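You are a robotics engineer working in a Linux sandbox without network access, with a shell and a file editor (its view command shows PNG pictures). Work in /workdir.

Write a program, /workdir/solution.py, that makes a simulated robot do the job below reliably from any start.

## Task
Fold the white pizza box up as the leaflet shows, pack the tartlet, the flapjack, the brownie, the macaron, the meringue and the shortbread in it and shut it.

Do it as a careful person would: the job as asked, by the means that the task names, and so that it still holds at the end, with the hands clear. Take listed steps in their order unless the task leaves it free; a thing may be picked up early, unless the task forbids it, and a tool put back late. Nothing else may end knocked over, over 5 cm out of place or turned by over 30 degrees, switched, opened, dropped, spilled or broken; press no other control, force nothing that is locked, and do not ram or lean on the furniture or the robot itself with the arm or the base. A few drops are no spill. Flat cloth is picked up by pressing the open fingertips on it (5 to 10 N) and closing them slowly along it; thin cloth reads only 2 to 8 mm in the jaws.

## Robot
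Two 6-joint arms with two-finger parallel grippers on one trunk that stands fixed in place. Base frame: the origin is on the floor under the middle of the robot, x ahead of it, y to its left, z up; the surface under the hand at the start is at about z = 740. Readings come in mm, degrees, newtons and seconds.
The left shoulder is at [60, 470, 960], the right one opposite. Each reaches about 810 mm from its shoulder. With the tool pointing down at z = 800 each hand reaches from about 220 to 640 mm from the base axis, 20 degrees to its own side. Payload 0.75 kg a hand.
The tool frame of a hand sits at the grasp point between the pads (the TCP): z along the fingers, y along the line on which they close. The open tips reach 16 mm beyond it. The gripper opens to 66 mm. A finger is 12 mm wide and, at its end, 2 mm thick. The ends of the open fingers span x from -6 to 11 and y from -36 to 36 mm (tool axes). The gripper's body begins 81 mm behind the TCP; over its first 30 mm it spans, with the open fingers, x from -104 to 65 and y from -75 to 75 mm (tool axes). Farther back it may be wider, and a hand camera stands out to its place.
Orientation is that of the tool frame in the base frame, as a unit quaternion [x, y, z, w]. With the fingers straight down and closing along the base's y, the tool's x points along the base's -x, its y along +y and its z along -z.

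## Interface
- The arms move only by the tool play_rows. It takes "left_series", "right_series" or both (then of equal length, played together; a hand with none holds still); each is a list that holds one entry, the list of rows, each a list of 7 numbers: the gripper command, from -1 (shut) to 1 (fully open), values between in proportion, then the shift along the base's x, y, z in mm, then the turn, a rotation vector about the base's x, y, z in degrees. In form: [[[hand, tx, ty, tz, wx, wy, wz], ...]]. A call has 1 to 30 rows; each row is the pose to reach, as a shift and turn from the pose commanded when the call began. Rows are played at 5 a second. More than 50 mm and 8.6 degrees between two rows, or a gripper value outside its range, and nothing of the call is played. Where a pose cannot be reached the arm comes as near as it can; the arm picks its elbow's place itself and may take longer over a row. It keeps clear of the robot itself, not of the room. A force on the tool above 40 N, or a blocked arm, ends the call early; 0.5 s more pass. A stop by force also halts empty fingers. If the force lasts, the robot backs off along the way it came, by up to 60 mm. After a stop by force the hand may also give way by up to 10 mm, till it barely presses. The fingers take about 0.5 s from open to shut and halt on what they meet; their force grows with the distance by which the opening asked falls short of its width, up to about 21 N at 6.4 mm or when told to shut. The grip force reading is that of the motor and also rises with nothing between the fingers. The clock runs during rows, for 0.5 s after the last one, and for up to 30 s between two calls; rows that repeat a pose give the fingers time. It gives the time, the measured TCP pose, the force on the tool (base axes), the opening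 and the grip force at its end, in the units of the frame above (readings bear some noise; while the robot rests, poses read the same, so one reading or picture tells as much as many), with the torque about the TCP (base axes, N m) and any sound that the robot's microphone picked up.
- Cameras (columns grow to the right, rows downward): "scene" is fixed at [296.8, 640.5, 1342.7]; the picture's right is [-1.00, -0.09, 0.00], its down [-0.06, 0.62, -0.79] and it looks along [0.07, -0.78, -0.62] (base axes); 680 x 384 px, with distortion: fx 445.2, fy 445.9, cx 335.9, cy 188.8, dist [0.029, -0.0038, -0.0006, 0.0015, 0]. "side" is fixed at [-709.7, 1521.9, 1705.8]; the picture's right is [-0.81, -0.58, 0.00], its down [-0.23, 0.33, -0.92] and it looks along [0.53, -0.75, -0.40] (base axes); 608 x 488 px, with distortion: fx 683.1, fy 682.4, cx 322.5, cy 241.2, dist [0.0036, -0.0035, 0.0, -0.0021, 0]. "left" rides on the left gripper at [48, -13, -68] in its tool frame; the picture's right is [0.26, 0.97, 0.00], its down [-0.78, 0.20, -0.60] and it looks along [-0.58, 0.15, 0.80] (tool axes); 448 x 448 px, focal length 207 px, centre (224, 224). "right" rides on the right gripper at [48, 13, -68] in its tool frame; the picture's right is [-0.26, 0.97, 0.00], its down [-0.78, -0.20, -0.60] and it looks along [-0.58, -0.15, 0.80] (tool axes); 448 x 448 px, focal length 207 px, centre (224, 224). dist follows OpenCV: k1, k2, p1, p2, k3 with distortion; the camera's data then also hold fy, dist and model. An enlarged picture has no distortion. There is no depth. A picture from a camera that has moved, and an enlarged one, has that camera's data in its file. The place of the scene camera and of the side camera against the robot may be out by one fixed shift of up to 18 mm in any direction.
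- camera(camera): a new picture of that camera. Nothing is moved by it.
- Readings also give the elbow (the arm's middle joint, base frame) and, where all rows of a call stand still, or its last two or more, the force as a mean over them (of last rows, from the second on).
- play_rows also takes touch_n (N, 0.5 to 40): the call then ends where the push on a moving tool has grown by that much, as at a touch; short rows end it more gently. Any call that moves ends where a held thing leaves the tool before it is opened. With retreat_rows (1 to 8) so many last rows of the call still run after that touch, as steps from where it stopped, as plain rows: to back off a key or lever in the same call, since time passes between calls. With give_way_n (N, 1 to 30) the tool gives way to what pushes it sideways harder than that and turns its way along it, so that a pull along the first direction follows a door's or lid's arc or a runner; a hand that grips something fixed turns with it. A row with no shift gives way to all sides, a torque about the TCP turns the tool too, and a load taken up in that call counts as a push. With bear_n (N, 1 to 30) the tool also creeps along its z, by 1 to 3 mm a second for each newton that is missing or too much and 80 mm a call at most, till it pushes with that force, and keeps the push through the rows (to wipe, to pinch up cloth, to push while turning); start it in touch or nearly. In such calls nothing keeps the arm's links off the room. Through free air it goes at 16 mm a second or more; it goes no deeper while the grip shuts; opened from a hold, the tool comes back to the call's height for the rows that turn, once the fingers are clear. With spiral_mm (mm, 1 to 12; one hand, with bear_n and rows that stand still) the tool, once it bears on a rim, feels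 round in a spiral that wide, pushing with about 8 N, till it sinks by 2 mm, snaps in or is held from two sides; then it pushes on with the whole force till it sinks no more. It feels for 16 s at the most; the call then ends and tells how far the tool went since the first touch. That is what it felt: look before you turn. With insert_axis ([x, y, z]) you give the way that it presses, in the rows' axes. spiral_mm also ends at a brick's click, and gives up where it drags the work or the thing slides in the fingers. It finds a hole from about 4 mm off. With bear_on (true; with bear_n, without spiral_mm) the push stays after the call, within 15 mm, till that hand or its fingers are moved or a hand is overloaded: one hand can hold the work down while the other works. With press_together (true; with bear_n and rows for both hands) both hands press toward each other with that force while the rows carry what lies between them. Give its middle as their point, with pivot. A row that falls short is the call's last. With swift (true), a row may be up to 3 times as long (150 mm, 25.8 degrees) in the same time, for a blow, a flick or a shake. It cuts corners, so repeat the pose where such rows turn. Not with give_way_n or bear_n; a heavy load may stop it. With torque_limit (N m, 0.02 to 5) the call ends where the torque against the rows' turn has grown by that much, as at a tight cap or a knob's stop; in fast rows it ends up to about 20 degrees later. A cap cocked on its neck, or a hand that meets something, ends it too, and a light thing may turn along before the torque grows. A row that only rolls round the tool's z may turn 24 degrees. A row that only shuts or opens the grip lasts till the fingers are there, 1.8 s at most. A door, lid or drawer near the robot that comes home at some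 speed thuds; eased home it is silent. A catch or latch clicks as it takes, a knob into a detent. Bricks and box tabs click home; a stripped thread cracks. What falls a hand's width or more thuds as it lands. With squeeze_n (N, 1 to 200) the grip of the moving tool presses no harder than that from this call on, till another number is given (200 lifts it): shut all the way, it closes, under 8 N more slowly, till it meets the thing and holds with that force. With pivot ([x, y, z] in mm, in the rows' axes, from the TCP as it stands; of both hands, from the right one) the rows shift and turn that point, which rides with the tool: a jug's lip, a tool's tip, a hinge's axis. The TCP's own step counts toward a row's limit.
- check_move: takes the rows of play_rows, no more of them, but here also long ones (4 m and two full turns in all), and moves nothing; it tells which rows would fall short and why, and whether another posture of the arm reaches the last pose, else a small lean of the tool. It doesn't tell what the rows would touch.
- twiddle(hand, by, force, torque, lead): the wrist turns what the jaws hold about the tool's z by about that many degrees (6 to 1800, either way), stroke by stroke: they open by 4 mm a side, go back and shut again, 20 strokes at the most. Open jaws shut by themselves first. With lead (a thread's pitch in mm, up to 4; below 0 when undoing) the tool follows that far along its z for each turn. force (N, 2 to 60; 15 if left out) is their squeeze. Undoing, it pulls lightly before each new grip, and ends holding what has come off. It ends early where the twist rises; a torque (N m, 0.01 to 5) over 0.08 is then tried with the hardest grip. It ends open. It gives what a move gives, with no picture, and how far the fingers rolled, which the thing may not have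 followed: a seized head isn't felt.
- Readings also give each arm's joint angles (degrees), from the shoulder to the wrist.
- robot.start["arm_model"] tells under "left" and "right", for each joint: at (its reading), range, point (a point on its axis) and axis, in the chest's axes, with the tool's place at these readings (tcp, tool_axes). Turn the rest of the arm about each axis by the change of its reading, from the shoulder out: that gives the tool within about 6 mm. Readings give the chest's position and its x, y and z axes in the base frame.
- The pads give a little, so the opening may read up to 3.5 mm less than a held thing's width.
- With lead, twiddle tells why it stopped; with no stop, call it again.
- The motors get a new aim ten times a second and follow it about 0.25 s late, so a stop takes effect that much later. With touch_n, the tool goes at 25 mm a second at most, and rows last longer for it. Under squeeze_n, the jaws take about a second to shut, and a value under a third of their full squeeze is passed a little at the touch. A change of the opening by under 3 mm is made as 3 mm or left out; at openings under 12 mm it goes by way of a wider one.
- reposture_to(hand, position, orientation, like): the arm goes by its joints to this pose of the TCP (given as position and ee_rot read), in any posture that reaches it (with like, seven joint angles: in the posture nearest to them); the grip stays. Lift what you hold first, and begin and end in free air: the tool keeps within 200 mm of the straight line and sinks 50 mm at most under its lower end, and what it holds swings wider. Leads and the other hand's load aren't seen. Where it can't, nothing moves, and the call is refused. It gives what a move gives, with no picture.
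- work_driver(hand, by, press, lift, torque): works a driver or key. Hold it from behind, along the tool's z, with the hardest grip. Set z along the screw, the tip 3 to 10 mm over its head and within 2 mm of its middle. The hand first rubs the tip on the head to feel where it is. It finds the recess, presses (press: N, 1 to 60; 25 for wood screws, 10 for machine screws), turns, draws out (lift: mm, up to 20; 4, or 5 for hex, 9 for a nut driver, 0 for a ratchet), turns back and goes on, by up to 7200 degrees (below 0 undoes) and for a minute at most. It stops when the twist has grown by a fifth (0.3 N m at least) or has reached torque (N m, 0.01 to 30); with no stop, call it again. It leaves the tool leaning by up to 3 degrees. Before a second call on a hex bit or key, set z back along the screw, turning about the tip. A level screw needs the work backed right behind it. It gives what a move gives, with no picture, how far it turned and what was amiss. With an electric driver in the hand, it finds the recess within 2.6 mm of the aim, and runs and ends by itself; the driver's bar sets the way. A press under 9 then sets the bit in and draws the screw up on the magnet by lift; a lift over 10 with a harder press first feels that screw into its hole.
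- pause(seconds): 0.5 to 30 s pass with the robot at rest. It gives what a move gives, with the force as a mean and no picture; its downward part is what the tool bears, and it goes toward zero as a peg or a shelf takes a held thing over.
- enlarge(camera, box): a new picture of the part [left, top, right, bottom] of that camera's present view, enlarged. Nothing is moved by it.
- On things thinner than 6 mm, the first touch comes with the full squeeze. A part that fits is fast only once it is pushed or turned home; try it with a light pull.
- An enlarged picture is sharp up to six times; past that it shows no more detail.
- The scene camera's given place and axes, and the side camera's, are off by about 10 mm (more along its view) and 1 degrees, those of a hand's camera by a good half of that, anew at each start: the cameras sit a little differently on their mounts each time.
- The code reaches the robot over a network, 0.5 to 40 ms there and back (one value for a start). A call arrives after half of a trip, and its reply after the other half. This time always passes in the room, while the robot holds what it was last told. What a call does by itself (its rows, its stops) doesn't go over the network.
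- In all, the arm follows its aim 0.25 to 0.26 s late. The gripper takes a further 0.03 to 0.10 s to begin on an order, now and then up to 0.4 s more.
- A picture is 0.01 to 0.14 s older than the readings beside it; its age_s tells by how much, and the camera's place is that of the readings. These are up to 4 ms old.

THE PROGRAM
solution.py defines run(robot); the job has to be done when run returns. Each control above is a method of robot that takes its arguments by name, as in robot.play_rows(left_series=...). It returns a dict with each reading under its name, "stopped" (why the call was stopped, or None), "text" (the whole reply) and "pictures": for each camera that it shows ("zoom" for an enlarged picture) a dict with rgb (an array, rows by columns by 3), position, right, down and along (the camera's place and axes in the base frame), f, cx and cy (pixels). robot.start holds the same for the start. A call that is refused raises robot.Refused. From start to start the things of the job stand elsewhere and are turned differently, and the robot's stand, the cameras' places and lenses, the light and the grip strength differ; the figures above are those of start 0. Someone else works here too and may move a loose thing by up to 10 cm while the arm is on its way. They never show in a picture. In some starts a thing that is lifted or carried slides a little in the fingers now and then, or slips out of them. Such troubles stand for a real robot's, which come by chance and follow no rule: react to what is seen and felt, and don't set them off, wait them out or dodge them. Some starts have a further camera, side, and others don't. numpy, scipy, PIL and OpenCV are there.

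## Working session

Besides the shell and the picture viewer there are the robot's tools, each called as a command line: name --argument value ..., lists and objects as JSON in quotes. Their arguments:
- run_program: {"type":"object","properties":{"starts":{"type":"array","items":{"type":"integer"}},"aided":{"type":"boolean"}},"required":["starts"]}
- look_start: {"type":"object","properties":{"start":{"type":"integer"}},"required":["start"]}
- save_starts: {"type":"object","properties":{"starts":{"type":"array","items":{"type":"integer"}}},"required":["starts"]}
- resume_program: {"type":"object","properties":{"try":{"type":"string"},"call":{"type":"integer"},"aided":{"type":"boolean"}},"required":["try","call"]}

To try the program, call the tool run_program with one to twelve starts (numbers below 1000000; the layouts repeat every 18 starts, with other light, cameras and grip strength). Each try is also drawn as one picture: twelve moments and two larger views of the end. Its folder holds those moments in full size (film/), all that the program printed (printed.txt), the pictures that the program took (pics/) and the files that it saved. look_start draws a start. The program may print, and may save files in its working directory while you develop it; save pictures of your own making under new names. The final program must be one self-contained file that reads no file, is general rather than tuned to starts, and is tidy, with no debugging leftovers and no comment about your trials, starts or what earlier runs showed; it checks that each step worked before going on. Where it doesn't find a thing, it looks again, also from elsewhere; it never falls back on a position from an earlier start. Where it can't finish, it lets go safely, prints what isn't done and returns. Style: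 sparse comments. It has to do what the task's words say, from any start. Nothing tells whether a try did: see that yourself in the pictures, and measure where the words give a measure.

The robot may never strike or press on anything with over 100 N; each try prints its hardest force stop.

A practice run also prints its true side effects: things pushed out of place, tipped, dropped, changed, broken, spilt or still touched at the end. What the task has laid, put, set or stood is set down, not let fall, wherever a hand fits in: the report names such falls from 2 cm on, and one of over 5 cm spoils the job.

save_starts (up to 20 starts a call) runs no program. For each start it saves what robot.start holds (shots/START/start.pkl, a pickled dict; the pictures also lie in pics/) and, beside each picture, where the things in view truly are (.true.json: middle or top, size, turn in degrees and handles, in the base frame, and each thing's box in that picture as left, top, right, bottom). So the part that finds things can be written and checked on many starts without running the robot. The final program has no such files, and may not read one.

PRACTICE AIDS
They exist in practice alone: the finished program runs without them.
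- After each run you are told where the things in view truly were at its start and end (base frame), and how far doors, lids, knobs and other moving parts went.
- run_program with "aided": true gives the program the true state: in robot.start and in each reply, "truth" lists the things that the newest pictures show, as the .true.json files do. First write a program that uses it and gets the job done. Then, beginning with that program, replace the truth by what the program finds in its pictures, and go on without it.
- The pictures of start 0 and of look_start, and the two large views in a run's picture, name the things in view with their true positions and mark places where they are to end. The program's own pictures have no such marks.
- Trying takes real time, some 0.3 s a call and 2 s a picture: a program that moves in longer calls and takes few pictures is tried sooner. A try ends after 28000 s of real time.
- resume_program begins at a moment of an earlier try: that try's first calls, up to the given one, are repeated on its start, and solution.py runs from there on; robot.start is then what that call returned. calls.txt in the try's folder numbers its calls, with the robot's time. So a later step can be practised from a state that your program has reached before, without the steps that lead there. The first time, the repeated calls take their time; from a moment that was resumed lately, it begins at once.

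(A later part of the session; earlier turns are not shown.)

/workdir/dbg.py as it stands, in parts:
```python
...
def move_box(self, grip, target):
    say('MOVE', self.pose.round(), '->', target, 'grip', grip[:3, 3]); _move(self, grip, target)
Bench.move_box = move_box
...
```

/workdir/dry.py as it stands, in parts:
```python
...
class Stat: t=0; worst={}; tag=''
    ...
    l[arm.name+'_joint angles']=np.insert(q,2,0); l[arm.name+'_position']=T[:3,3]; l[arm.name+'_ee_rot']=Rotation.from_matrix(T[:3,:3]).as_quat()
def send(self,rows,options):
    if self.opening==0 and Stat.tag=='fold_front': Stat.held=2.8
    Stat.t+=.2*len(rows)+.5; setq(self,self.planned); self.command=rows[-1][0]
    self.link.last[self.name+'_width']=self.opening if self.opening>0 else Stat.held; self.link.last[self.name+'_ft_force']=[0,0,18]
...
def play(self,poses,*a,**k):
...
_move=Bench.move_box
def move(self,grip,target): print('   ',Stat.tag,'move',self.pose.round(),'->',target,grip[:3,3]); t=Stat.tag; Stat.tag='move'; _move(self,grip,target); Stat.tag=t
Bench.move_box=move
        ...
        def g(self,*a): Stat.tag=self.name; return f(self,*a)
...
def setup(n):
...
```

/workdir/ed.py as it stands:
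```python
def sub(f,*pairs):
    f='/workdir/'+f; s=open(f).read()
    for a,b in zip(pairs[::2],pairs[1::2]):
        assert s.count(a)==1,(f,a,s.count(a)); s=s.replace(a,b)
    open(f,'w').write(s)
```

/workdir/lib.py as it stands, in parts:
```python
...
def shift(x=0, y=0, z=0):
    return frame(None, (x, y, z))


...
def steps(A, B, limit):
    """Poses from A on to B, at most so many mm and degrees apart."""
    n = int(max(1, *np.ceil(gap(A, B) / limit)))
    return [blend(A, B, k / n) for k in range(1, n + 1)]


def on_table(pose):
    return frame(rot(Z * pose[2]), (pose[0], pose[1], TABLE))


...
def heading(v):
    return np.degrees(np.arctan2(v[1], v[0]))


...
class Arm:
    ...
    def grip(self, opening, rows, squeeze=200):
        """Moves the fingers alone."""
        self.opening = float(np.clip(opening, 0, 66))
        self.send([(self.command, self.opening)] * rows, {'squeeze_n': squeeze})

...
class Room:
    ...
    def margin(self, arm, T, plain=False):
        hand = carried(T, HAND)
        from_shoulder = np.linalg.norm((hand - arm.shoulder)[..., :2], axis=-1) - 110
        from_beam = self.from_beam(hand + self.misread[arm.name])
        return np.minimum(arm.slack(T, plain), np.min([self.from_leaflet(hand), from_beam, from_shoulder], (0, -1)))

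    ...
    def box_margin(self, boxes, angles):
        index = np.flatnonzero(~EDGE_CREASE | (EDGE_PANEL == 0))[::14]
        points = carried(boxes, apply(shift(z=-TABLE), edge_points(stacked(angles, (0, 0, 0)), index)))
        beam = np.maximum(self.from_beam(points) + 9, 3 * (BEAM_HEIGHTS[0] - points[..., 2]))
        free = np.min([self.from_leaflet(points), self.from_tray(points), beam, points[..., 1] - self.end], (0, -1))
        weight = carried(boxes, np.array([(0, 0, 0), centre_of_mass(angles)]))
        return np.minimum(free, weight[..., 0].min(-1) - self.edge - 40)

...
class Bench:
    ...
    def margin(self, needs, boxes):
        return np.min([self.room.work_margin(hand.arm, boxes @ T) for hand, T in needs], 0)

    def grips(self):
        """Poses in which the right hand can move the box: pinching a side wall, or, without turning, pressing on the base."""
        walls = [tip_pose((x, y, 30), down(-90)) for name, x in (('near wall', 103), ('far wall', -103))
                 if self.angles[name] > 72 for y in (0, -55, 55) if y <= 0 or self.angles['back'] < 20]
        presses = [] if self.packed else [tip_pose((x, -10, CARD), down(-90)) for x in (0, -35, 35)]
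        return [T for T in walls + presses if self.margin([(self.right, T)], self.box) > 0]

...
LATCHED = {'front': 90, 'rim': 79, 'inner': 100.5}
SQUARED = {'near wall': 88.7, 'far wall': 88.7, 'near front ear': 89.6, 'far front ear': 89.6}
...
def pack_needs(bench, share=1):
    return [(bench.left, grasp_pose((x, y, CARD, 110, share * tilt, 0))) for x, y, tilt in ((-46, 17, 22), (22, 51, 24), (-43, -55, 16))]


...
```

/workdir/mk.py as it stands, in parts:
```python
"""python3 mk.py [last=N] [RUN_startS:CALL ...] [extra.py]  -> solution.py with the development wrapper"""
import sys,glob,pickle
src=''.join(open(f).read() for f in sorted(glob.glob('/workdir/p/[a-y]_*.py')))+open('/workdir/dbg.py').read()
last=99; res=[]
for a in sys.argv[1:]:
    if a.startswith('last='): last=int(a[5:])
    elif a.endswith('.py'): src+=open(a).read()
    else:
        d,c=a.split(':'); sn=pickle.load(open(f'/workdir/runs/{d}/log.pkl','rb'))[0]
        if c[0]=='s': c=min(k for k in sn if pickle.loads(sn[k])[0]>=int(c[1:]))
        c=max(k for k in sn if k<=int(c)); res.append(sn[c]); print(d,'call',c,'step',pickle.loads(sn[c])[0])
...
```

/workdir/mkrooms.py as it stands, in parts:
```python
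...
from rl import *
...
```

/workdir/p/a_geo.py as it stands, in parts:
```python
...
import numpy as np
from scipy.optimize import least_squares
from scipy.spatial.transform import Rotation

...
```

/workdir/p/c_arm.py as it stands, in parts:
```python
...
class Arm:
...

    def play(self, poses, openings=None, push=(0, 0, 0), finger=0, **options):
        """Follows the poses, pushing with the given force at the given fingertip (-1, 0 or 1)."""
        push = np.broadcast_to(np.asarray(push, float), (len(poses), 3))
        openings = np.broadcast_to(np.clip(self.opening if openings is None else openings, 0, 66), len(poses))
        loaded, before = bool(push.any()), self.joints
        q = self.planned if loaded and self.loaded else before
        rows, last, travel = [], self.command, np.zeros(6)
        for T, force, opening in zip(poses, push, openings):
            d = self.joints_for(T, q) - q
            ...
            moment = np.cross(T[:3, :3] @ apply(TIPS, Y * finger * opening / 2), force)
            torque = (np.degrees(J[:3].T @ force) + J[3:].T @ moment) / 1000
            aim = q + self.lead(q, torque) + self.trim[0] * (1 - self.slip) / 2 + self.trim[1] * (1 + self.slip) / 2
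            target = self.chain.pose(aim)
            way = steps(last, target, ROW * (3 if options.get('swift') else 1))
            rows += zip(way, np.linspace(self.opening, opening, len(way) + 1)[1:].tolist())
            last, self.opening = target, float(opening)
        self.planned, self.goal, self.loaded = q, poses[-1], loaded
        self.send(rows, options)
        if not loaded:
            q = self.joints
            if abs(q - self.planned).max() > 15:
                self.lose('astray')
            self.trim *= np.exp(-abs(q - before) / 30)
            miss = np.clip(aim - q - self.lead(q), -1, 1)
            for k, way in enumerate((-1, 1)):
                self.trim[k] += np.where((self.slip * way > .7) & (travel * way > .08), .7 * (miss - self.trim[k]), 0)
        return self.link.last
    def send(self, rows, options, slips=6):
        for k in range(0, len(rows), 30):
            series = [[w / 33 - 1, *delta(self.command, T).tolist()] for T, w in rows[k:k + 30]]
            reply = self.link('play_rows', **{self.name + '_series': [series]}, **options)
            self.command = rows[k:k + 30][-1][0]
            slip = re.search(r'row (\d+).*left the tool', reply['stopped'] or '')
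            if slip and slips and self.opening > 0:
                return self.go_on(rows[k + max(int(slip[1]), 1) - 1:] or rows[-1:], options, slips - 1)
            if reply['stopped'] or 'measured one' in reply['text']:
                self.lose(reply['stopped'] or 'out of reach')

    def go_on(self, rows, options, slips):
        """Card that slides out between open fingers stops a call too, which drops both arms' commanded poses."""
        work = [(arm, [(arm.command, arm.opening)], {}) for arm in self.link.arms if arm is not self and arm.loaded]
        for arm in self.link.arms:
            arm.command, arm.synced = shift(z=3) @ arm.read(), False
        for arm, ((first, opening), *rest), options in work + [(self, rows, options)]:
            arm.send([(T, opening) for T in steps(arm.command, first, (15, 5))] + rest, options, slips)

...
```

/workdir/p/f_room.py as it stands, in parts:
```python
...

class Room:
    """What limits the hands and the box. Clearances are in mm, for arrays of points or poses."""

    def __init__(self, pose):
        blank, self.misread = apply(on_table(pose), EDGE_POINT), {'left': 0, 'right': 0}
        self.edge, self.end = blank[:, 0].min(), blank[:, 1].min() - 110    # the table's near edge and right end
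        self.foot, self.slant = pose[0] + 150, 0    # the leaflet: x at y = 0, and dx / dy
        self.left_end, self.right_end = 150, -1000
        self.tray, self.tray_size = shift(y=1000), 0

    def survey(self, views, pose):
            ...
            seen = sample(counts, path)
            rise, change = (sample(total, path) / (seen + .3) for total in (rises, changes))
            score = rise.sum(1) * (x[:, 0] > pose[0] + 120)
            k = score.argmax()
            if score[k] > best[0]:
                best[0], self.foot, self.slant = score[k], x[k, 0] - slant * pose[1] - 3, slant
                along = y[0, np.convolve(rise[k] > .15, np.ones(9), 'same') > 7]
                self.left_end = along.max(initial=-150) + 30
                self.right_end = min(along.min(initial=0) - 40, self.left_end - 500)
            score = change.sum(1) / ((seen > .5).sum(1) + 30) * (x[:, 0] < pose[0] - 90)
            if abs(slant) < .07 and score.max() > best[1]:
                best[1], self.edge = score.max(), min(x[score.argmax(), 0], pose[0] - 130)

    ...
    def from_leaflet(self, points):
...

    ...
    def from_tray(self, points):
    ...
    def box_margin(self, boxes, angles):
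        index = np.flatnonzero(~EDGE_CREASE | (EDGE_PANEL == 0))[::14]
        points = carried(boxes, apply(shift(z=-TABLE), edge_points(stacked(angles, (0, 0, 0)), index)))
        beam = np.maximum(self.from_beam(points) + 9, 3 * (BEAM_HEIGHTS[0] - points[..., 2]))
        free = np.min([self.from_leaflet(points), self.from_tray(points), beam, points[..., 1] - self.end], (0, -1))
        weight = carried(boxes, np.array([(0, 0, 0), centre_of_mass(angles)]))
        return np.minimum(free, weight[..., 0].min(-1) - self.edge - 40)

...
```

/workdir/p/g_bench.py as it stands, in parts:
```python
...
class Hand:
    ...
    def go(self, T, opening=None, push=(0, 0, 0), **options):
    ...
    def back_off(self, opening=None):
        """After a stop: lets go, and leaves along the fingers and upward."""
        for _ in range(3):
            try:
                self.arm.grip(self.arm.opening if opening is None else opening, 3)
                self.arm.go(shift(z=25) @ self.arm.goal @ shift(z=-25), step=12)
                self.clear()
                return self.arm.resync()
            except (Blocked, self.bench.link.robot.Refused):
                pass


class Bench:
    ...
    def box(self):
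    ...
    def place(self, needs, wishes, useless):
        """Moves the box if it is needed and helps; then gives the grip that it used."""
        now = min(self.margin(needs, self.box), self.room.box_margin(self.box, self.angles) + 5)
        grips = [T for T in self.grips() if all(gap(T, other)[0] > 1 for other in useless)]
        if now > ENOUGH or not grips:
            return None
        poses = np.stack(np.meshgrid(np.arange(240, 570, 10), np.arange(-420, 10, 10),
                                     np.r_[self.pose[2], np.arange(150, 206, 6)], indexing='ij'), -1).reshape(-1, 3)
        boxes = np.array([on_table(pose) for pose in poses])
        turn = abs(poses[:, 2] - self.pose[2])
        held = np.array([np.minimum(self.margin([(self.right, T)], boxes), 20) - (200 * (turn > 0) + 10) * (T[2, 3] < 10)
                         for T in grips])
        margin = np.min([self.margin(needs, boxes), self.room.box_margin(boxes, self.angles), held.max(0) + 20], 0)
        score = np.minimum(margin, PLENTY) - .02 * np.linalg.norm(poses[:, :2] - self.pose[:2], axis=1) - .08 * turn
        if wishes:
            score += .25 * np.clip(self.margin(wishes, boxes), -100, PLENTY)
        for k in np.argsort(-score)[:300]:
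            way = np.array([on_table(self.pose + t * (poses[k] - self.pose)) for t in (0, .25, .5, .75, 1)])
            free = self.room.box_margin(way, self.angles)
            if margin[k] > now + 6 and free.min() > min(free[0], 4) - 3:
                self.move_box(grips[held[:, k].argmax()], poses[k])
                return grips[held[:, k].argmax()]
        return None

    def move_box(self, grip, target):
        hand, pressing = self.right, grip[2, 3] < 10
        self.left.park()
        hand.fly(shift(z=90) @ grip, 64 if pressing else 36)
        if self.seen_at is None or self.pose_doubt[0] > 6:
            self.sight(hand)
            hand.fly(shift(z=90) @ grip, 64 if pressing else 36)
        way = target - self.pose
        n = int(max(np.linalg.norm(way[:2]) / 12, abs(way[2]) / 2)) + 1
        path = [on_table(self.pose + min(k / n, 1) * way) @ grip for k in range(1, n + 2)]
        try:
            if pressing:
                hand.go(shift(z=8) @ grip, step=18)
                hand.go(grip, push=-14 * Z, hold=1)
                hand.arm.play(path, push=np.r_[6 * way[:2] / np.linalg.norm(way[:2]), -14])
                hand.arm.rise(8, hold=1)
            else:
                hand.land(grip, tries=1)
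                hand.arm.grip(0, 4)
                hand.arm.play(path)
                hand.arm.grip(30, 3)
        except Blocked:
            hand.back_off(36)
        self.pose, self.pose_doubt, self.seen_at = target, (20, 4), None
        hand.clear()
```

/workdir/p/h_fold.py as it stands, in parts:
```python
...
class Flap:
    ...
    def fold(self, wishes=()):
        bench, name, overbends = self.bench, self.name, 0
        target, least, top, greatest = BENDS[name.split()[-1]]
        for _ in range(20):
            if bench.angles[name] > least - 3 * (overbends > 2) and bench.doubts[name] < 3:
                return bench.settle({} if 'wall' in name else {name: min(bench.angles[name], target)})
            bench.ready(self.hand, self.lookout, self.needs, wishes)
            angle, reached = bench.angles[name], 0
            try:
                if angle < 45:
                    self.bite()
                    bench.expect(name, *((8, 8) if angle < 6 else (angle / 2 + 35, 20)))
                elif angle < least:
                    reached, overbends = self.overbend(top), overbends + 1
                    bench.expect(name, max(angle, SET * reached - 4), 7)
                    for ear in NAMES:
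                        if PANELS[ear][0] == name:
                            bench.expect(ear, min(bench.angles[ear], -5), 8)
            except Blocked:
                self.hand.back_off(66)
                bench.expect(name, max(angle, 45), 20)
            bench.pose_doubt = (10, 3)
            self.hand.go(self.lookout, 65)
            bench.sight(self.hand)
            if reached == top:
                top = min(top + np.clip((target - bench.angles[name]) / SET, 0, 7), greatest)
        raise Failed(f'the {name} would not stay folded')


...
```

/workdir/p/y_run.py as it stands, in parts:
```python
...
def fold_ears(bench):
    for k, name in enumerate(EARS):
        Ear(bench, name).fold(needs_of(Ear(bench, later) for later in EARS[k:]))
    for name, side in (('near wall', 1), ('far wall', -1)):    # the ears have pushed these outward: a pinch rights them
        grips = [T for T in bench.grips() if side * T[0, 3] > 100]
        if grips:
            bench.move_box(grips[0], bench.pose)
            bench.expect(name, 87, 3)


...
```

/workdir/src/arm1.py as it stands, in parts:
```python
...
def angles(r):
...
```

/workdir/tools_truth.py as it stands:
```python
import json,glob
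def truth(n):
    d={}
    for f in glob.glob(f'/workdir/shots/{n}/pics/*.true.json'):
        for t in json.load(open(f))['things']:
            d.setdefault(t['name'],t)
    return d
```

```bash
cd /workdir && python3 - <<'EOF'
from ed import sub
sub('p/f_room.py', '''        free = np.min([self.from_leaflet(points), self.from_tray(points), beam, points[..., 1] - self.end], (0, -1))
''','''        leaflet = self.from_leaflet(points)
        leaflet = np.clip(3 + .07 * leaflet, leaflet, leaflet + 23)    # a nudge, where nothing else leaves room
        free = np.min([np.maximum(leaflet, self.from_leaflet(points)), self.from_tray(points), beam, points[..., 1] - self.end], (0, -1))
'''.replace("np.maximum(leaflet, self.from_leaflet(points))","leaflet"))
sub('p/h_fold.py', "if angle < 45:", "if angle < 60:")
sub('p/g_bench.py', '''                self.arm.grip(self.arm.opening if opening is None else opening, 3)
                self.arm.go(shift(z=25) @ self.arm.goal @ shift(z=-25), step=12)
''','''                arm, opening = self.arm, self.arm.opening if opening is None else opening
                arm.grip(min(opening, arm.width + 10), 3)
                way = steps(arm.goal, shift(z=25) @ arm.goal @ shift(z=-25), (12, 7))
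                arm.play(way, np.linspace(arm.opening, opening, len(way)))
''')
EOF
sed -i "s/Stat.tag=='fold_front': Stat.held=2.8/Stat.tag=='fold_front': Stat.held=8.4/" dry.py; cat p/j_lid.py; sed -n '/^class Packer/,$p' p/k_pack.py
```

```text
# ---------------------------------------------------------------- the lid

HOLD = tip_pose((10, -30, CARD + 2), rot(Y * 8) @ rot(X * 24) @ down(-105))
FROM_FRONT = rot(Y * 10) @ rot(X * 40) @ down(90)
ON_WALL, BEFORE_WALL = tip_pose((0, -103, 53), FROM_FRONT), tip_pose((0, -150, 95), FROM_FRONT)
BEFORE_LID = tip_pose((0, -175, 165), FROM_FRONT)
OVER_WALL = tip_pose((0, -170, 150), rot(X * 15) @ down(90))


def on_lid(panel, y, z, **angles):
    return apply(panel_frames(angles)[panel], (0, y, z))


def behind(back, lid, off=4, y=None):
    """The pose in which shut fingers push on the lid's outside: the nearer to its crease, the more that is bent."""
    point = on_lid('lid', y or np.interp(lid, (14, 35, 62), (335, 290, 215)), -off, back=back, lid=lid)
    return tip_pose(np.maximum(point, (0, -np.inf, 6)), rot(-X * np.interp(back + lid, (50, 110, 150), (46, 20, 10))) @ down(-90))


class Lid:
    """The right hand works the back wall and the lid, while the left holds the box or tucks the flap in."""

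    def __init__(self, bench):
        self.bench, self.hand, self.helper = bench, bench.right, bench.left
        self.raise_needs = [(self.helper, HOLD)] + [(self.hand, T) for T in (
            self.by_flap(0), self.by_flap(56), behind(0, 0, y=400), behind(45, 10), behind(90, 30))]
        self.shut_needs = [(self.helper, T) for T in (ON_WALL, BEFORE_WALL, BEFORE_LID)] + [(self.hand, T) for T in (
            behind(35, 10, 60), behind(88, 14), behind(90, 62), behind(90, 90))]

    def by_flap(self, back, y=377):
        flap = self.bench.angles['flap'] or 77
        return tip_pose(on_lid('flap', y, CARD / 2, back=back, flap=flap), rot(X * min(back + flap - 90, 50)) @ down(180))

    def push(self, *stations):
        """Moves the pushing fingers through pairs of angles of the back wall and the lid."""
        path = []
        for station in np.array(stations, float):
            n = int(max(1, *np.ceil(abs(station - self.station) / (4.5, 2.5))))
            path += list(np.linspace(self.station, station, n + 1)[1:])
            self.station = station
        self.hand.play([behind(*station) for station in path + path[-1:]])

    def lift_by_flap(self):
        hand = self.hand
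        hand.visit(self.by_flap(0, 440), 30)
        hand.land(self.by_flap(0))
        hand.arm.grip(0, 6, 10)
        if hand.arm.width > 1:
            hand.play([self.by_flap(back) for back in np.linspace(3, 56, 18)])
            self.bench.pause(6)
            hand.play([self.by_flap(back) for back in np.linspace(54, 36, 5)])
        hand.arm.grip(60, 3)
        hand.arm.go(hand.arm.goal @ shift(z=-60), step=15)

    def push_upright(self):
        back = max(0, self.bench.angles['back'] - 10)
        self.hand.visit(behind(0, 0, y=400), 0)
        self.hand.go(behind(back, 0), step=15)
        self.station = np.array([back, 0])
        self.push((back + 5, 8), (90, 12), (90, 30))
        self.bench.pause(8)
        self.push((90, 14), (30, 8))
        self.hand.go(behind(30, 8, 70))

    def raise_up(self, wishes):
        bench = self.bench
        for _ in range(6):
            back = bench.angles['back']
            if back > 24:
                return
            lookout = self.by_flap(0, 440) if back < 4.5 else tip_pose((0, 330, 200), down(-90))
            bench.ready(self.hand, shift(z=60) @ lookout, self.raise_needs, wishes)
            try:
                self.helper.press(HOLD, 22)
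                if back < 4.5:
                    self.lift_by_flap()
                    bench.expect('back', 11, 5)
                    bench.expect('lid', 1, 3)
                    self.hand.visit(tip_pose((0, 330, 200), down(-90)), 65)
                    bench.glance(self.hand)
                if bench.angles['back'] > 4.5 and bench.seen_at is not None:
                    self.push_upright()
                    bench.expect('back', 38, 8)
                    bench.expect('lid', 11, 6)
                self.helper.arm.rise(10)
            except Blocked:
                self.hand.back_off(60)
                self.helper.back_off()
                bench.expect('back', 20, 12)
                bench.expect('lid', 5, 6)
            self.hand.park()
            self.helper.visit(OVER_WALL, 65)
            bench.sight(self.helper)
        raise Failed('the lid would not stay up')

    @property
    def angle(self):
        return self.bench.angles['back'] + self.bench.angles['lid'] - 90

    def lower(self):
        back, lid = self.bench.angles['back'] - 3, self.bench.angles['lid']
        self.helper.press(ON_WALL, 14)
        self.hand.visit(behind(back, lid, 60), 0)
        self.hand.go(behind(back, lid), step=12)
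        self.station = np.array([back, lid])
        self.push((88, max(14, lid + 3)), (90, max(62, lid + 3)))
        self.helper.go(shift(y=-6, z=12) @ ON_WALL, hold=1)
        self.helper.go(BEFORE_WALL)
        self.helper.go(BEFORE_LID, 65)
        self.bench.expect('lid', self.station[1] - 2.5, 5)

    def bring_to(self, angle):
        for _ in range(4):
            self.push(self.station + (0, np.clip(angle - self.bench.angles['lid'], -14, 14)))
            self.bench.expect('back', 90, 1)
            self.bench.expect('lid', angle, 5)
            self.bench.glance(self.helper, enough=.55)
            if abs(angle - self.angle) < 3:
                return
        raise Blocked('the lid does not follow')

    def on_flap(self, lid, flap):
        angles = {'back': self.bench.angles['back'], 'lid': lid + 90 - self.bench.angles['back'], 'flap': flap}
        radius = min(28, on_lid('lid', 357.4, 0, **angles)[2] - 63)
        return tip_pose(on_lid('flap', 357.4 + radius, 0, **angles) - (0, 3.9, 3.3), FROM_FRONT)

    def tuck(self):
        """Holds the flap upright and follows it down into the box."""
        lid, rest = self.angle, self.bench.angles['flap']
        self.helper.go(BEFORE_WALL, 0)
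        self.helper.land(self.on_flap(lid, rest - 18), tries=1)
        self.helper.play([self.on_flap(lid, flap) for flap in np.linspace(rest - 14, 180 - lid, 9)], push=3 * Y)
        angles = np.linspace(lid, 81.5, int((81.5 - lid) / 4) + 2)
        for angle in angles[1:]:
            self.push(self.station + (0, angles[1] - lid))
            self.helper.go(self.on_flap(angle, 181 - angle), push=3 * Y, step=6, hold=1)
        self.helper.go(shift(y=-15, z=3) @ self.helper.goal, step=8)
        self.helper.go(BEFORE_WALL)

    def press_home(self, seconds):
        for force in (4, 8, 12):
            self.hand.go(behind(90, 90, 2), push=-force * Z, step=4, hold=1)
        self.bench.pause(seconds)
        self.hand.go(behind(90, 78, 8), step=3)
        self.hand.go(behind(90, 90, 110))

    def shut(self):
        bench = self.bench
        home = {'back': 90, 'lid': 89, 'flap': 91}
        sprung = {'back': 50, 'lid': 42, 'flap': bench.angles['flap']}
        for attempt in range(5):
            bench.ready(self.helper, OVER_WALL, self.shut_needs)
            try:
                if self.angle > 78:
                    self.hand.visit(behind(90, self.angle, 12), 0)
                else:
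                    self.lower()
                    self.bring_to(71)
                    self.tuck()
                self.press_home(12 if attempt == 0 else 30)
                likely, otherwise = home, sprung
            except Blocked:
                self.helper.back_off()
                self.hand.back_off()
                likely, otherwise = sprung, home
            for name, angle in likely.items():
                bench.expect(name, angle, 3 if name == 'flap' else 7)
            self.hand.park()
            self.helper.visit(OVER_WALL, 65)
            bench.sight(self.helper, otherwise)
            if self.angle > 86:
                return
        raise Failed('the lid would not stay shut')
class Packer:
    """Takes one pastry gently by its sides and sets it down in the box."""

    def __init__(self, bench, name):
        self.bench, self.name = bench, name
        self.length, self.width = PASTRIES[name][:2]
        self.opening, self.outline = min(66, self.width + 22), pastry_outline(name)

    def picks(self, arm, clutter):
        """For each tilt, the best score and grasp."""
        x, y, yaw = self.bench.pastries[self.name]
        foot = TABLE + 4 * (self.bench.room.from_tray(np.array([x, y, TABLE])) < 0)
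        bearing, surface = heading((x, y) - arm.shoulder[:2]), hand_surface(self.opening)
        rolls = wrap(yaw - bearing + np.arange(0, 360, 15 if not self.length else 90 if self.length == self.width else 180))
        for tilt in TILTS:
            grasps = np.array([(x, y, foot, bearing + roll, tilt, lean) for roll in rolls[abs(rolls) < 115]
                               for lean in (0, -5, 5, -10, 10, -15, 15)])
            T = np.array([grasp_pose(grasp) for grasp in grasps])
            score = np.minimum(np.minimum(2 * clutter.clearance(carried(T, surface)), self.bench.room.margin(arm, T, True) + 6), 14)
            score -= .4 * abs(grasps[:, 5]) + .01 * abs(grasps[:, 3] - bearing)
            yield score.max(), grasps[score.argmax()]

    def puts(self, arm, clutter, tilts=TILTS):
        """For each tilt, the best score and grasp for setting the pastry down."""
        spots = np.stack(np.meshgrid(np.arange(-72, 73, 3), np.arange(-72, 69, 3), [CARD]), -1).reshape(-1, 3)
        cost = .2 * np.linalg.norm(spots[:, :2] - SPOTS[self.name], axis=1)
        spots, surface = apply(self.bench.box, spots), hand_surface(self.width + 6)
        bearing = heading(self.bench.pose[:2] - arm.shoulder[:2])
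        square = bearing + (self.bench.pose[2] - bearing + 45) % 90 - 45
        for tilt in tilts:
            best = -np.inf, None
            for yaw in square + np.arange(-45, 46, 15):
                own = clutter.clearance(spots[:, None] + self.outline @ rot(Z * yaw).T, 5) + 1
                k = np.argsort(cost - 2 * np.minimum(own, 7))[:400]
                T = np.tile(grasp_pose((0, 0, 0, yaw, tilt, 0)), (len(k), 1, 1))
                T[:, :3, 3] += spots[k]
                free = 2 * np.minimum(own[k], clutter.clearance(carried(T, surface), -1, 18))
                score = np.minimum(np.minimum(free, self.bench.room.margin(arm, T, True) + 8), 14) - cost[k]
                score -= abs(yaw - square) * (.12 if self.length else .005)
                if score.max() > best[0]:
                    best = score.max(), np.r_[spots[k[score.argmax()]], yaw, tilt, 0]
            yield best

    def plan(self):
        """The hand and the grasps; the pastry may be set down a little tilted."""
        clutter, plans = Clutter(self.bench, self.name), []
        for hand in (self.bench.left, self.bench.right):
            picks = list(self.picks(hand.arm, clutter))
            for score, put in self.puts(hand.arm, clutter):
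                plans += [(other + score - .25 * abs(pick[4] - put[4]) - .04 * put[4], hand, pick, put)
                          for other, pick in picks if abs(pick[4] - put[4]) <= 20]
            best = max(plans, key=lambda plan: plan[0])
            if best[0] > 8:
                break
        if best[0] < -15:
            raise Failed(f'the {self.name} is out of reach')
        _, self.hand, self.pick, self.put = best

    def locate(self):
        """Finds the pastry anew: near where it was, else anywhere."""
        bench, near = self.bench, self.bench.places()[self.name]
        bench.right.park()
        for roll in (0, 60, -60):
            bench.left.view((*near[:2], TABLE), 290, roll, 12)
            place = find_pastry(bench.left.arm.look(), self.name, near, 110)
            if place is not None:
                return bench.note(self.name, place)
        bench.find_pastries([self.name])

    def take(self):
        """Tells whether the pastry is in the fingers."""
        bench = self.bench
        self.plan()
        hand, arm = self.hand, self.hand.arm
        bench.other(hand).park()
        hand.visit(inv(bench.box) @ shift(z=95) @ grasp_pose(self.pick), 66)
        place = find_pastry(arm.look(), self.name, self.pick, 15)
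        if place is None or np.linalg.norm(place[:2] - self.pick[:2]) > 20:
            return False
        self.pick[:2] = bench.pastries[self.name][:2] = place[:2]
        if self.length > self.width:
            self.pick[3] += (place[2] - self.pick[3] + 90) % 180 - 90
        T = grasp_pose(self.pick)
        arm.go(shift(z=25) @ T, self.opening, step=25)
        arm.settle(2, 1.5)
        arm.go(T, step=8)
        arm.settle(1, 1.5)
        arm.grip(0, 9, SQUEEZE)
        if -10 < arm.width - self.width < 7:
            return True
        arm.grip(66, 3)
        arm.rise(50, step=15)
        return False

    def carry(self, start, end):
        """From grasp to grasp, no higher than needed; stays above the last."""
        clutter, surface = Clutter(self.bench, self.name), hand_surface(self.width)
        n = int(max(np.linalg.norm(end[:2] - start[:2]) / 18, abs(end - start)[3:].max() / 5)) + 2
        way, lifts, heights = np.linspace(start, end, n), np.arange(14, 90, 3), []
        for grasp in way:
            points = np.r_[apply(grasp_pose(grasp), surface), self.outline @ rot(Z * grasp[3]).T + grasp[:3] - 4 * Z]
            heights.append(lifts[np.argmax(clutter.clearance(points + lifts[:, None, None] * Z) > 7)])
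        heights = [max(heights[max(k - 1, 0):k + 2]) for k in range(n)]
        poses = [shift(z=height) @ grasp_pose(grasp) for height, grasp in zip(heights, way)]
        self.hand.arm.go(poses[0], step=12)
        self.hand.arm.play(poses + poses[-1:])

    def set_down(self):
        bench, arm, start = self.bench, self.hand.arm, self.pick
        for _ in range(3):
            self.carry(start, self.put)
            start, before = self.put, bench.pose
            bench.glance(self.hand, enough=.75)
            if np.linalg.norm(bench.pose - before) < 4:
                break
            self.put = next(self.puts(arm, Clutter(bench, self.name), [self.put[4]]))[1]
        T = grasp_pose(self.put)
        arm.go(shift(z=13) @ T, step=12)
        arm.settle(2, 1.5)
        arm.go(shift(z=-1) @ T, step=4, hold=1)
        if arm.width < self.width - 12:
            raise Blocked(f'the {self.name} has slipped out')
        arm.grip(arm.width + 8, 3)
        bench.note(self.name, self.put[[0, 1, 3]])
        arm.go(shift(z=12) @ arm.goal @ shift(z=-14), step=8)
        self.hand.clear()

    def recover(self):
        """After a stop: sets the pastry down where it came from if it is still held."""
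        hand = self.hand
        if abs(hand.arm.width - self.width) < 12:
            try:
                hand.clear(75)
                hand.arm.go(shift(z=75) @ grasp_pose(self.pick), step=18, turn=5)
                hand.arm.go(grasp_pose(self.pick), step=8, hold=1)
            except Blocked:
                pass
        self.bench.note(self.name, np.r_[hand.arm.pose[:2, 3], 0], packed=False)
        hand.back_off(min(66, self.width + 12))

    def pack(self):
        for _ in range(8):
            if self.name in self.bench.packed:
                return
            try:
                if self.take():
                    self.set_down()
                    continue
            except Blocked:
                self.recover()
            self.locate()
        raise Failed(f'the {self.name} could not be packed')


def pack_needs(bench, share=1):
    return [(bench.left, grasp_pose((x, y, CARD, 110, share * tilt, 0))) for x, y, tilt in ((-46, 17, 22), (22, 51, 24), (-43, -55, 16))]
```

```bash
cd /workdir && python3 - <<'EOF'
from ed import sub
sub('p/c_arm.py', "finger=0, **options):", "finger=0, slips=6, **options):",
"        self.send(rows, options)\n", "        self.send(rows, options, slips)\n",
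"if slip and slips and self.opening > 0:", "if slip and slips:",
"Card that slides out between open fingers stops a call too,", "Card that slides in the fingers stops a call too,")
sub('p/k_pack.py', "self.hand.arm.go(poses[0], step=12)\n        self.hand.arm.play(poses + poses[-1:])", "self.hand.arm.go(poses[0], step=12, slips=0)\n        self.hand.arm.play(poses + poses[-1:], slips=0)")
sub('p/a_geo.py', "from scipy.optimize import least_squares\n", "")
sub('dry.py', "def send(self,rows,options):", "def send(self,rows,options,slips=0):")
EOF
grep -n least_squares p/*.py dbg.py; cat off.py | head -12
(timeout 500 python3 -u dry.py 0 1 2 3 4 5 6 7 8 > v/d1.txt 2>&1 &  timeout 500 python3 -u dry.py 9 10 11 12 13 14 15 16 17 > v/d2.txt 2>&1; wait); cat v/d1.txt v/d2.txt | grep -E "^[0-9]|TIGHT|Error|Failed" | cut -c1-100
```

```text
import pickle,glob,sys,time,types,importlib
import numpy as np, cv2
from PIL import Image
np.set_printoptions(suppress=True,linewidth=200,precision=1)
src=''.join(open(f).read() for f in sorted(glob.glob('/workdir/'+__import__('os').environ.get('P','p')+'/[a-y]_*.py')))
open('/workdir/lib.py','w').write(src)
from lib import *
class FakeRobot:
    def __init__(s,start): s.start=start
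def draw(s,scale=1):
    im=s.view.rgb.copy(); im=(255*(im/255.)**.7).astype(np.uint8); im[s.view.hidden>.5,0]+=30
    if scale!=1: im=cv2.resize(im,None,fx=scale,fy=scale,interpolation=cv2.INTER_CUBIC)
0 [ 452.1 -228.   185.4] foot 683.3267834546587 edge 266.5
1 [ 383.3 -205.7  177.9] foot 596.5 edge 203.5
2 [ 505.  -362.6  153.4] foot 697.3661743726577 edge 320.5
    fold_front TIGHT [42, 24, -3, -3] box 3
    pack TIGHT [6, -17, 32] box 6
3 [ 457.2 -160.7  172. ] foot 642.2073096984144 edge 263.5
4 [ 428.4 -202.1  190.6] foot 566.1753643662831 edge 209.5
5 [ 307.6 -118.3  186.4] foot 524.5 edge 173.5
6 [ 337.3 -252.   188.8] foot 579.4469807897036 edge 173.5
7 [ 376.3 -208.9  199.7] foot 601.8246760750949 edge 215.5
8 [ 348.2 -148.   179.1] foot 599.3986186741704 edge 212.5
9 [ 437.7 -297.7  193.8] foot 641.4334800001767 edge 257.5
    fold_front TIGHT [67, 50, -3, -2] box 14
    pack TIGHT [-10, -9, 33] box -0
10 [ 266.9 -232.8  172.8] foot 486.7366705737952 edge 73.50000630136088
    near wall TIGHT [-9, 62, 65, 105] box 2
    fold_front TIGHT [1, 13, 10, 7] box 5
    near wing TIGHT [5, 66, 77, 78] box 5
11 [ 421.9 -127.3  189.6] foot 566.6955106242399 edge 209.5
12 [ 354.1 -193.1  177. ] foot 549.1860141330803 edge 173.5
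13 [ 360.7 -262.1  168. ] foot 545.4216375111652 edge 173.5
14 [ 383.9 -169.3  183.6] foot 546.2143428870569 edge 173.5
15 [ 340.9 -197.5  167.9] foot 567.3493756515335 edge 173.5
16 [ 379.8 -226.2  182.2] foot 547.7566382573649 edge 173.5
    near wall TIGHT [4, 74, 107, 113] box 3
17 [ 414.  -131.5  169.6] foot 613.7346103571626 edge 215.5
```

```bash
cd /workdir && python3 - <<'EOF'
from ed import sub
sub('p/f_room.py', '''        leaflet = self.from_leaflet(points)
        leaflet = np.clip(3 + .07 * leaflet, leaflet, leaflet + 23)    # a nudge, where nothing else leaves room
        free = np.min([leaflet, self.from_tray(points), beam, points[..., 1] - self.end], (0, -1))
''','''        free = np.min([yielding(self.from_leaflet(points), 22), yielding(points[..., 1] - self.end, 70),
                       self.from_tray(points), beam], (0, -1))
''','''class Room:
''','''def yielding(clearance, give):
    """For a limit that may be passed by a little where nothing else leaves room."""
    return np.clip(3.5 + 2 * clearance / give, clearance, clearance + give)


class Room:
''', "self.left_end - 500)", "self.left_end - 485)")
EOF
python3 mkrooms.py > /dev/null 2>&1
(timeout 500 python3 -u dry.py 10 4 2 > v/d1.txt 2>&1 &  timeout 500 python3 -u dry.py 16 14 9 > v/d2.txt 2>&1; wait); cat v/d1.txt v/d2.txt | cut -c1-170
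```

```text
10 [ 266.9 -232.8  172.8] foot 486.7366705737952 edge 73.50000630136088
    near wall move [ 267. -233.  173.] -> [ 390.  -410.   172.8] [  0.  -10.    2.8]
    near wall TIGHT [3, 72, 57, 113] box 1
    far front ear move [ 390. -410.  173.] -> [ 310.  -320.   172.8] [  0.  -10.    2.8]
    near back ear move [ 310. -320.  173.] -> [ 350. -340.  180.] [-103.   55.   30.]
    fold_front move [ 350. -340.  180.] -> [ 290. -250.  180.] [  0.  -10.    2.8]
    fold_front move [ 290. -250.  180.] -> [ 320. -160.  156.] [-103.    0.   30.]
    fold_front TIGHT [1, 13, 10, 7] box 5
    far wing move [ 320. -160.  156.] -> [ 340. -210.  168.] [-103.   55.   30.]
    flap move [ 340. -210.  168.] -> [ 320. -320.  192.] [-103.    0.   30.]
    near wing move [ 320. -320.  192.] -> [ 360. -200.  186.] [-103.  -55.   30.]
    raise_lid move [ 360. -200.  186.] -> [ 330. -180.  174.] [103.  55.  30.]
    pack TIGHT [-72, -62, -31] box 3
    sim 1175 s, cpu 49 s {('move', 'r'): [-15, 0, 79], ('near wall', 'r'): [-11, 0, 82], ('fold_front', 'l'): [-14, 0, 69], ('far wing', 'r'): [-8, 0, 83], ('near wing', 
4 [ 428.4 -202.1  190.6] foot 566.1753643662831 edge 209.5
    far wall move [ 428. -202.  191.] -> [ 380. -220.  180.] [103.   0.  30.]
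    near back ear move [ 380. -220.  180.] -> [ 380. -220.  180.] [103.   0.  30.]
    near back ear move [ 380. -220.  180.] -> [ 380. -220.  180.] [-103.    0.   30.]
    fold_front move [ 380. -220.  180.] -> [ 360. -140.  168.] [-103.    0.   30.]
    near wing move [ 360. -140.  168.] -> [ 370. -140.  192.] [-103.    0.   30.]
    pack move [ 370. -140.  192.] -> [ 300. -100.  180.] [-103.    0.   30.]
    sim 1142 s, cpu 19 s {('fold_front', 'l'): [-18, 2, 79]}
2 [ 505.  -362.6  153.4] foot 697.3661743726577 edge 320.5
    far front ear move [ 505. -363.  153.] -> [ 490. -360.  168.] [103.   0.  30.]
    near back ear move [ 490. -360.  168.] -> [ 490. -360.  168.] [103.   0.  30.]
    near back ear move [ 490. -360.  168.] -> [ 490. -360.  168.] [-103.    0.   30.]
    fold_front move [ 490. -360.  168.] -> [ 370. -220.  186.] [-103.    0.   30.]
    fold_front move [ 370. -220.  186.] -> [ 370. -150.  186.] [-103.    0.   30.]
    fold_front TIGHT [42, 24, -3, -3] box 3
    near wing move [ 370. -150.  186.] -> [ 390. -160.  204.] [103.   0.  30.]
    raise_lid move [ 390. -160.  204.] -> [ 380. -120.  204.] [103.   0.  30.]
    pack move [ 380. -120.  204.] -> [370. -90. 204.] [103.   0.  30.]
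    pack TIGHT [6, -17, 32] box 6
    shut move [370. -90. 204.] -> [ 390. -230.  204.] [103.   0.  30.]
    sim 1178 s, cpu 30 s {('fold_front', 'l'): [-14, 1, 93], ('raise_lid', 'l'): [38, 0, 169]}
16 [ 379.8 -226.2  182.2] foot 547.7566382573649 edge 173.5
    near wall move [ 380. -226.  182.] -> [ 390.  -220.   182.2] [  0.  -10.    2.8]
    near wall TIGHT [4, 74, 107, 113] box 4
    far wall move [ 390. -220.  182.] -> [ 330.  -230.   182.2] [  0.  -10.    2.8]
    near front ear move [ 330. -230.  182.] -> [ 370. -240.  180.] [-103.    0.   30.]
    near back ear move [ 370. -240.  180.] -> [ 370. -240.  180.] [103.   0.  30.]
    near back ear move [ 370. -240.  180.] -> [ 370. -240.  180.] [-103.    0.   30.]
    fold_front move [ 370. -240.  180.] -> [ 290. -230.  174.] [-103.    0.   30.]
    fold_front move [ 290. -230.  174.] -> [ 360. -140.  168.] [-103.    0.   30.]
    near wing move [ 360. -140.  168.] -> [ 410. -130.  180.] [103.   0.  30.]
    pack move [ 410. -130.  180.] -> [ 300. -110.  180.] [  0.  -10.    2.8]
    shut move [ 300. -110.  180.] -> [ 320. -130.  174.] [-103.    0.   30.]
    sim 1180 s, cpu 37 s {('near wall', 'r'): [-10, 0, 70], ('fold_front', 'l'): [-4, 0, 79]}
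14 [ 383.9 -169.3  183.6] foot 546.2143428870569 edge 173.5
    near wall move [ 384. -169.  184.] -> [ 400.  -260.   183.6] [  0.  -10.    2.8]
    far wall move [ 400. -260.  184.] -> [ 350.  -250.   183.6] [  0.  -10.    2.8]
    near front ear move [ 350. -250.  184.] -> [ 380.  -250.   183.6] [-103.    0.   30.]
    near back ear move [ 380. -250.  184.] -> [ 380.  -250.   183.6] [103.   0.  30.]
    near back ear move [ 380. -250.  184.] -> [ 380.  -250.   183.6] [-103.    0.   30.]
    fold_front move [ 380. -250.  184.] -> [ 320. -210.  168.] [-103.    0.   30.]
    fold_front move [ 320. -210.  168.] -> [ 360. -130.  162.] [-103.    0.   30.]
    flap move [ 360. -130.  162.] -> [ 370. -130.  192.] [-103.    0.   30.]
    pack move [ 370. -130.  192.] -> [320. -80. 186.] [-103.    0.   30.]
    shut move [320. -80. 186.] -> [ 320. -100.  174.] [-103.    0.   30.]
    sim 1184 s, cpu 26 s {('move', 'r'): [-2, 0, 65], ('near wall', 'r'): [-3, 0, 74], ('fold_front', 'l'): [-8, 0, 72], ('pack', 'l'): [-1, 0, 61]}
9 [ 437.7 -297.7  193.8] foot 641.4334800001767 edge 257.5
    far wall move [ 438. -298.  194.] -> [ 420. -290.  174.] [103.   0.  30.]
    near back ear move [ 420. -290.  174.] -> [ 420. -290.  174.] [103.   0.  30.]
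    near back ear move [ 420. -290.  174.] -> [ 420. -290.  174.] [-103.    0.   30.]
    fold_front move [ 420. -290.  174.] -> [ 310. -250.  180.] [-103.    0.   30.]
    fold_front move [ 310. -250.  180.] -> [ 350. -160.  180.] [-103.    0.   30.]
    fold_front TIGHT [67, 50, -3, -2] box 14
    near wing move [ 350. -160.  180.] -> [ 370. -160.  192.] [-103.    0.   30.]
    pack move [ 370. -160.  192.] -> [ 300. -140.  180.] [-103.    0.   30.]
    pack move [ 300. -140.  180.] -> [ 300. -130.  180.] [-103.    0.   30.]
    pack TIGHT [-10, -9, 33] box -0
    shut move [ 300. -130.  180.] -> [ 350. -170.  180.] [-103.    0.   30.]
    sim 1187 s, cpu 30 s {('fold_front', 'l'): [-17, 2, 90]}
```

```bash
cd /workdir && cat > t24.py <<'EOF'
import dry
from dry import *
b=setup(10); b.pose=np.array([330.,-180,174])
b.angles.update({**LATCHED,**SQUARED,'near back ear':85,'far back ear':85,'near wing':95,'far wing':95,'flap':77,'back':38,'lid':11})
needs=pack_needs(b)
poses = np.stack(np.meshgrid(np.arange(240, 570, 10), np.arange(-420, 10, 10), np.arange(150, 206, 6), indexing='ij'), -1).reshape(-1, 3)
boxes=np.array([on_table(p) for p in poses])
m=b.margin(needs,boxes); bm=b.room.box_margin(boxes,b.angles)
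G=b.grips(); print([g[:3,3] for g in G])
held=np.array([b.margin([(b.right,T)],boxes) for T in G]).max(0)
s=np.min([m,bm,held+20],0)
for k in np.argsort(-s)[:8]:
    way=np.array([on_table(b.pose+t*(poses[k]-b.pose)) for t in (0,.25,.5,.75,1)]); print(poses[k],'%.0f %.0f %.0f'%(m[k],bm[k],held[k]),b.room.box_margin(way,b.angles))
print(b.room.tray[:2,3],b.room.tray_size,heading(b.room.tray[:2,0]))
EOF
python3 t24.py
```

```text
[array([-103.,    0.,   30.]), array([-103.,  -55.,   30.]), array([  0. , -10. ,   2.8]), array([-35. , -10. ,   2.8]), array([ 35. , -10. ,   2.8])]
[290 -80 204] 12 13 39 [  3.5 -18.2  -9.7   1.1  12.8]
[290 -90 204] 12 17 43 [  3.5 -17.3  -7.7   4.   16.8]
[290 -70 204] 12 9 35 [  3.5 -19.2 -11.6  -1.9   8.9]
[ 290 -100  198] 8 11 46 [  3.5 -17.8  -9.7  -0.1  10.8]
[300 -90 204] 9 8 34 [  3.5 -19.5 -12.3  -2.8   8. ]
[290 -90 198] 15 7 42 [  3.5 -18.8 -11.7  -3.1   6.9]
[290 -60 204] 12 5 31 [  3.5 -20.2 -13.6  -4.9   4.9]
[ 280 -100  198] 5 20 40 [  3.5 -15.5  -5.1   6.8  20. ]
[444.9  74.6] [ 88.4 133.3] 23.28606414794922
```

```bash
cd /workdir && python3 - <<'EOF'
from ed import sub
sub('p/g_bench.py', '''        for k in np.argsort(-score)[:300]:
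            way = np.array([on_table(self.pose + t * (poses[k] - self.pose)) for t in (0, .25, .5, .75, 1)])
            free = self.room.box_margin(way, self.angles)
            if margin[k] > now + 6 and free.min() > min(free[0], 4) - 3:
                self.move_box(grips[held[:, k].argmax()], poses[k])
                return grips[held[:, k].argmax()]
        return None

    def move_box(self, grip, target):
''','''        for k in np.argsort(-score)[:200]:
            grip = grips[held[:, k].argmax()]
            route = self.route(grip, poses[k]) if margin[k] > now + 6 else None
            if route is not None:
                self.move_box(grip, route)
                return grip
        return None

    def route(self, grip, target):
        """The box's way to the target: straight, else with one corner."""
        for first in (.5, (1, 0, 0), (0, 1, 0), (0, 0, 1), (1, 1, 0), (1, 0, 1), (0, 1, 1)):
            corner = self.pose + (target - self.pose) * first
            boxes = np.array([on_table(pose) for pose in [*np.linspace(self.pose, corner, 4), *np.linspace(corner, target, 4)]])
            free, held = self.room.box_margin(boxes, self.angles), self.margin([(self.right, grip)], boxes)
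            if free.min() > min(free[0], 4) - 3 and held.min() > -20:
                return corner, target
        return None

    def move_box(self, grip, route):
''','''        way = target - self.pose
        n = int(max(np.linalg.norm(way[:2]) / 12, abs(way[2]) / 2)) + 1
        path = [on_table(self.pose + min(k / n, 1) * way) @ grip for k in range(1, n + 2)]
''','''        boxes = [self.box]
        for pose in route:
            boxes += steps(boxes[-1], on_table(pose), (12, 2))
        ways = np.diff([box[:3, 3] for box in boxes], axis=0)
        path, pulls = [box @ grip for box in boxes[1:]], 6 * ways / (np.linalg.norm(ways, axis=1)[:, None] + 1e-3)
''','''                hand.arm.play(path, push=np.r_[6 * way[:2] / np.linalg.norm(way[:2]), -14])
''','''                hand.arm.play(path + path[-1:], push=np.r_[pulls, pulls[-1:]] - 14 * Z)
''','''                hand.arm.play(path)
''','''                hand.arm.play(path + path[-1:])
''',"self.pose, self.pose_doubt, self.seen_at = target, (20, 4), None","self.pose, self.pose_doubt, self.seen_at = route[-1], (20, 4), None")
sub('p/y_run.py', "bench.move_box(grips[0], bench.pose)", "bench.move_box(grips[0], [bench.pose])")
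sub('dbg.py', "'->', target, 'grip'", "'->', *np.round(target), 'grip'")
sub('dry.py', "'->',target,", "'->',*np.round(target),")
EOF
(timeout 500 python3 -u dry.py 10 9 > v/d1.txt 2>&1 &  timeout 500 python3 -u dry.py 2 11 6 > v/d2.txt 2>&1; wait); cat v/d1.txt v/d2.txt | grep -v "near back ear" | cut -c1-150
```

```text
10 [ 266.9 -232.8  172.8] foot 486.7366705737952 edge 73.50000630136088
    near wall move [ 267. -233.  173.] -> [ 267. -280.  173.] [ 390. -280.  173.] [  0.  -10.    2.8]
    near wall TIGHT [3, 72, 55, 113] box 2
    far front ear move [ 390. -280.  173.] -> [ 350. -290.  173.] [ 310. -300.  173.] [  0.  -10.    2.8]
    fold_front move [ 350. -340.  180.] -> [ 320. -295.  180.] [ 290. -250.  180.] [  0.  -10.    2.8]
    fold_front move [ 290. -250.  180.] -> [ 305. -205.  168.] [ 320. -160.  156.] [-103.    0.   30.]
    fold_front TIGHT [1, 13, 10, 7] box 5
    far wing move [ 320. -160.  156.] -> [ 330. -185.  162.] [ 340. -210.  168.] [-103.   55.   30.]
    flap move [ 340. -210.  168.] -> [ 330. -265.  180.] [ 320. -320.  192.] [-103.    0.   30.]
    near wing move [ 320. -320.  192.] -> [ 340. -260.  189.] [ 360. -200.  186.] [-103.  -55.   30.]
    raise_lid move [ 360. -200.  186.] -> [ 290. -200.  186.] [ 290. -130.  186.] [  0.  -10.    2.8]
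    raise_lid move [ 290. -130.  186.] -> [ 295. -160.  183.] [ 300. -190.  180.] [-103.    0.   30.]
    pack move [ 300. -190.  180.] -> [ 295. -135.  192.] [290. -80. 204.] [-103.    0.   30.]
    shut move [290. -80. 204.] -> [ 310. -175.  198.] [ 330. -270.  192.] [-103.  -55.   30.]
    sim 1208 s, cpu 47 s {('move', 'r'): [-16, 2, 79], ('near wall', 'r'): [-11, 0, 71], ('fold_front', 'l'): [-14, 0, 69], ('far wing', 'r'): [-8, 0,
9 [ 437.7 -297.7  193.8] foot 641.4334800001767 edge 257.5
    far wall move [ 438. -298.  194.] -> [ 429. -294.  184.] [ 420. -290.  174.] [103.   0.  30.]
    fold_front move [ 420. -290.  174.] -> [ 365. -270.  177.] [ 310. -250.  180.] [-103.    0.   30.]
    fold_front move [ 310. -250.  180.] -> [ 330. -205.  180.] [ 350. -160.  180.] [-103.    0.   30.]
    fold_front TIGHT [67, 50, -3, -2] box 14
    near wing move [ 350. -160.  180.] -> [ 360. -160.  186.] [ 370. -160.  192.] [-103.    0.   30.]
    pack move [ 370. -160.  192.] -> [ 335. -150.  186.] [ 300. -140.  180.] [-103.    0.   30.]
    pack move [ 300. -140.  180.] -> [ 300. -135.  180.] [ 300. -130.  180.] [-103.    0.   30.]
    pack TIGHT [-10, -9, 33] box -0
    shut move [ 300. -130.  180.] -> [ 325. -150.  180.] [ 350. -170.  180.] [-103.    0.   30.]
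    sim 1187 s, cpu 27 s {('fold_front', 'l'): [-17, 2, 90]}
2 [ 505.  -362.6  153.4] foot 697.3661743726577 edge 320.5
    far front ear move [ 505. -363.  153.] -> [ 498. -361.  161.] [ 490. -360.  168.] [103.   0.  30.]
    fold_front move [ 490. -360.  168.] -> [ 490. -360.  186.] [ 370. -200.  186.] [-103.    0.   30.]
    fold_front move [ 370. -200.  186.] -> [ 370. -175.  186.] [ 370. -150.  186.] [-103.    0.   30.]
    fold_front TIGHT [42, 24, -3, -3] box 3
    near wing move [ 370. -150.  186.] -> [ 380. -155.  195.] [ 390. -160.  204.] [103.   0.  30.]
    raise_lid move [ 390. -160.  204.] -> [ 385. -140.  204.] [ 380. -120.  204.] [103.   0.  30.]
    pack move [ 380. -120.  204.] -> [ 375. -105.  204.] [370. -90. 204.] [103.   0.  30.]
    pack TIGHT [6, -17, 32] box 6
    shut move [370. -90. 204.] -> [ 380. -160.  204.] [ 390. -230.  204.] [103.   0.  30.]
    sim 1180 s, cpu 28 s {('fold_front', 'l'): [-3, 0, 93], ('raise_lid', 'l'): [38, 0, 169]}
11 [ 421.9 -127.3  189.6] foot 566.6955106242399 edge 209.5
    far wall move [ 422. -127.  190.] -> [ 396. -149.  185.] [ 370. -170.  180.] [103.   0.  30.]
    fold_front move [ 370. -170.  180.] -> [ 370. -140.  168.] [ 370. -110.  156.] [103.   0.  30.]
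    flap move [ 370. -110.  156.] -> [ 390. -105.  168.] [ 410. -100.  180.] [103.   0.  30.]
    pack move [ 410. -100.  180.] -> [370. -55. 180.] [330. -10. 180.] [  0.  -10.    2.8]
    sim 1151 s, cpu 18 s {}
6 [ 337.3 -252.   188.8] foot 579.4469807897036 edge 173.5
    near wall move [ 337. -252.  189.] -> [ 374. -241.  178.] [ 410. -230.  168.] [-103.   55.   30.]
    far front ear move [ 410. -230.  168.] -> [ 395. -230.  171.] [ 380. -230.  174.] [103. -55.  30.]
    fold_front move [ 380. -230.  174.] -> [ 345. -225.  177.] [ 310. -220.  180.] [-103.    0.   30.]
    fold_front move [ 310. -220.  180.] -> [ 330. -180.  171.] [ 350. -140.  162.] [-103.    0.   30.]
    flap move [ 350. -140.  162.] -> [ 390. -145.  168.] [ 430. -150.  174.] [103. -55.  30.]
    raise_lid move [ 430. -150.  174.] -> [ 385. -135.  174.] [ 340. -120.  174.] [  0.  -10.    2.8]
    pack move [ 340. -120.  174.] -> [ 325. -105.  171.] [310. -90. 168.] [-103.    0.   30.]
    shut move [310. -90. 168.] -> [ 315. -105.  171.] [ 320. -120.  174.] [-103.    0.   30.]
    sim 1182 s, cpu 25 s {('raise_lid', 'r'): [28, 0, 165]}
```

```bash
cd /workdir && python3 mk.py
```

```text
(no output)
```

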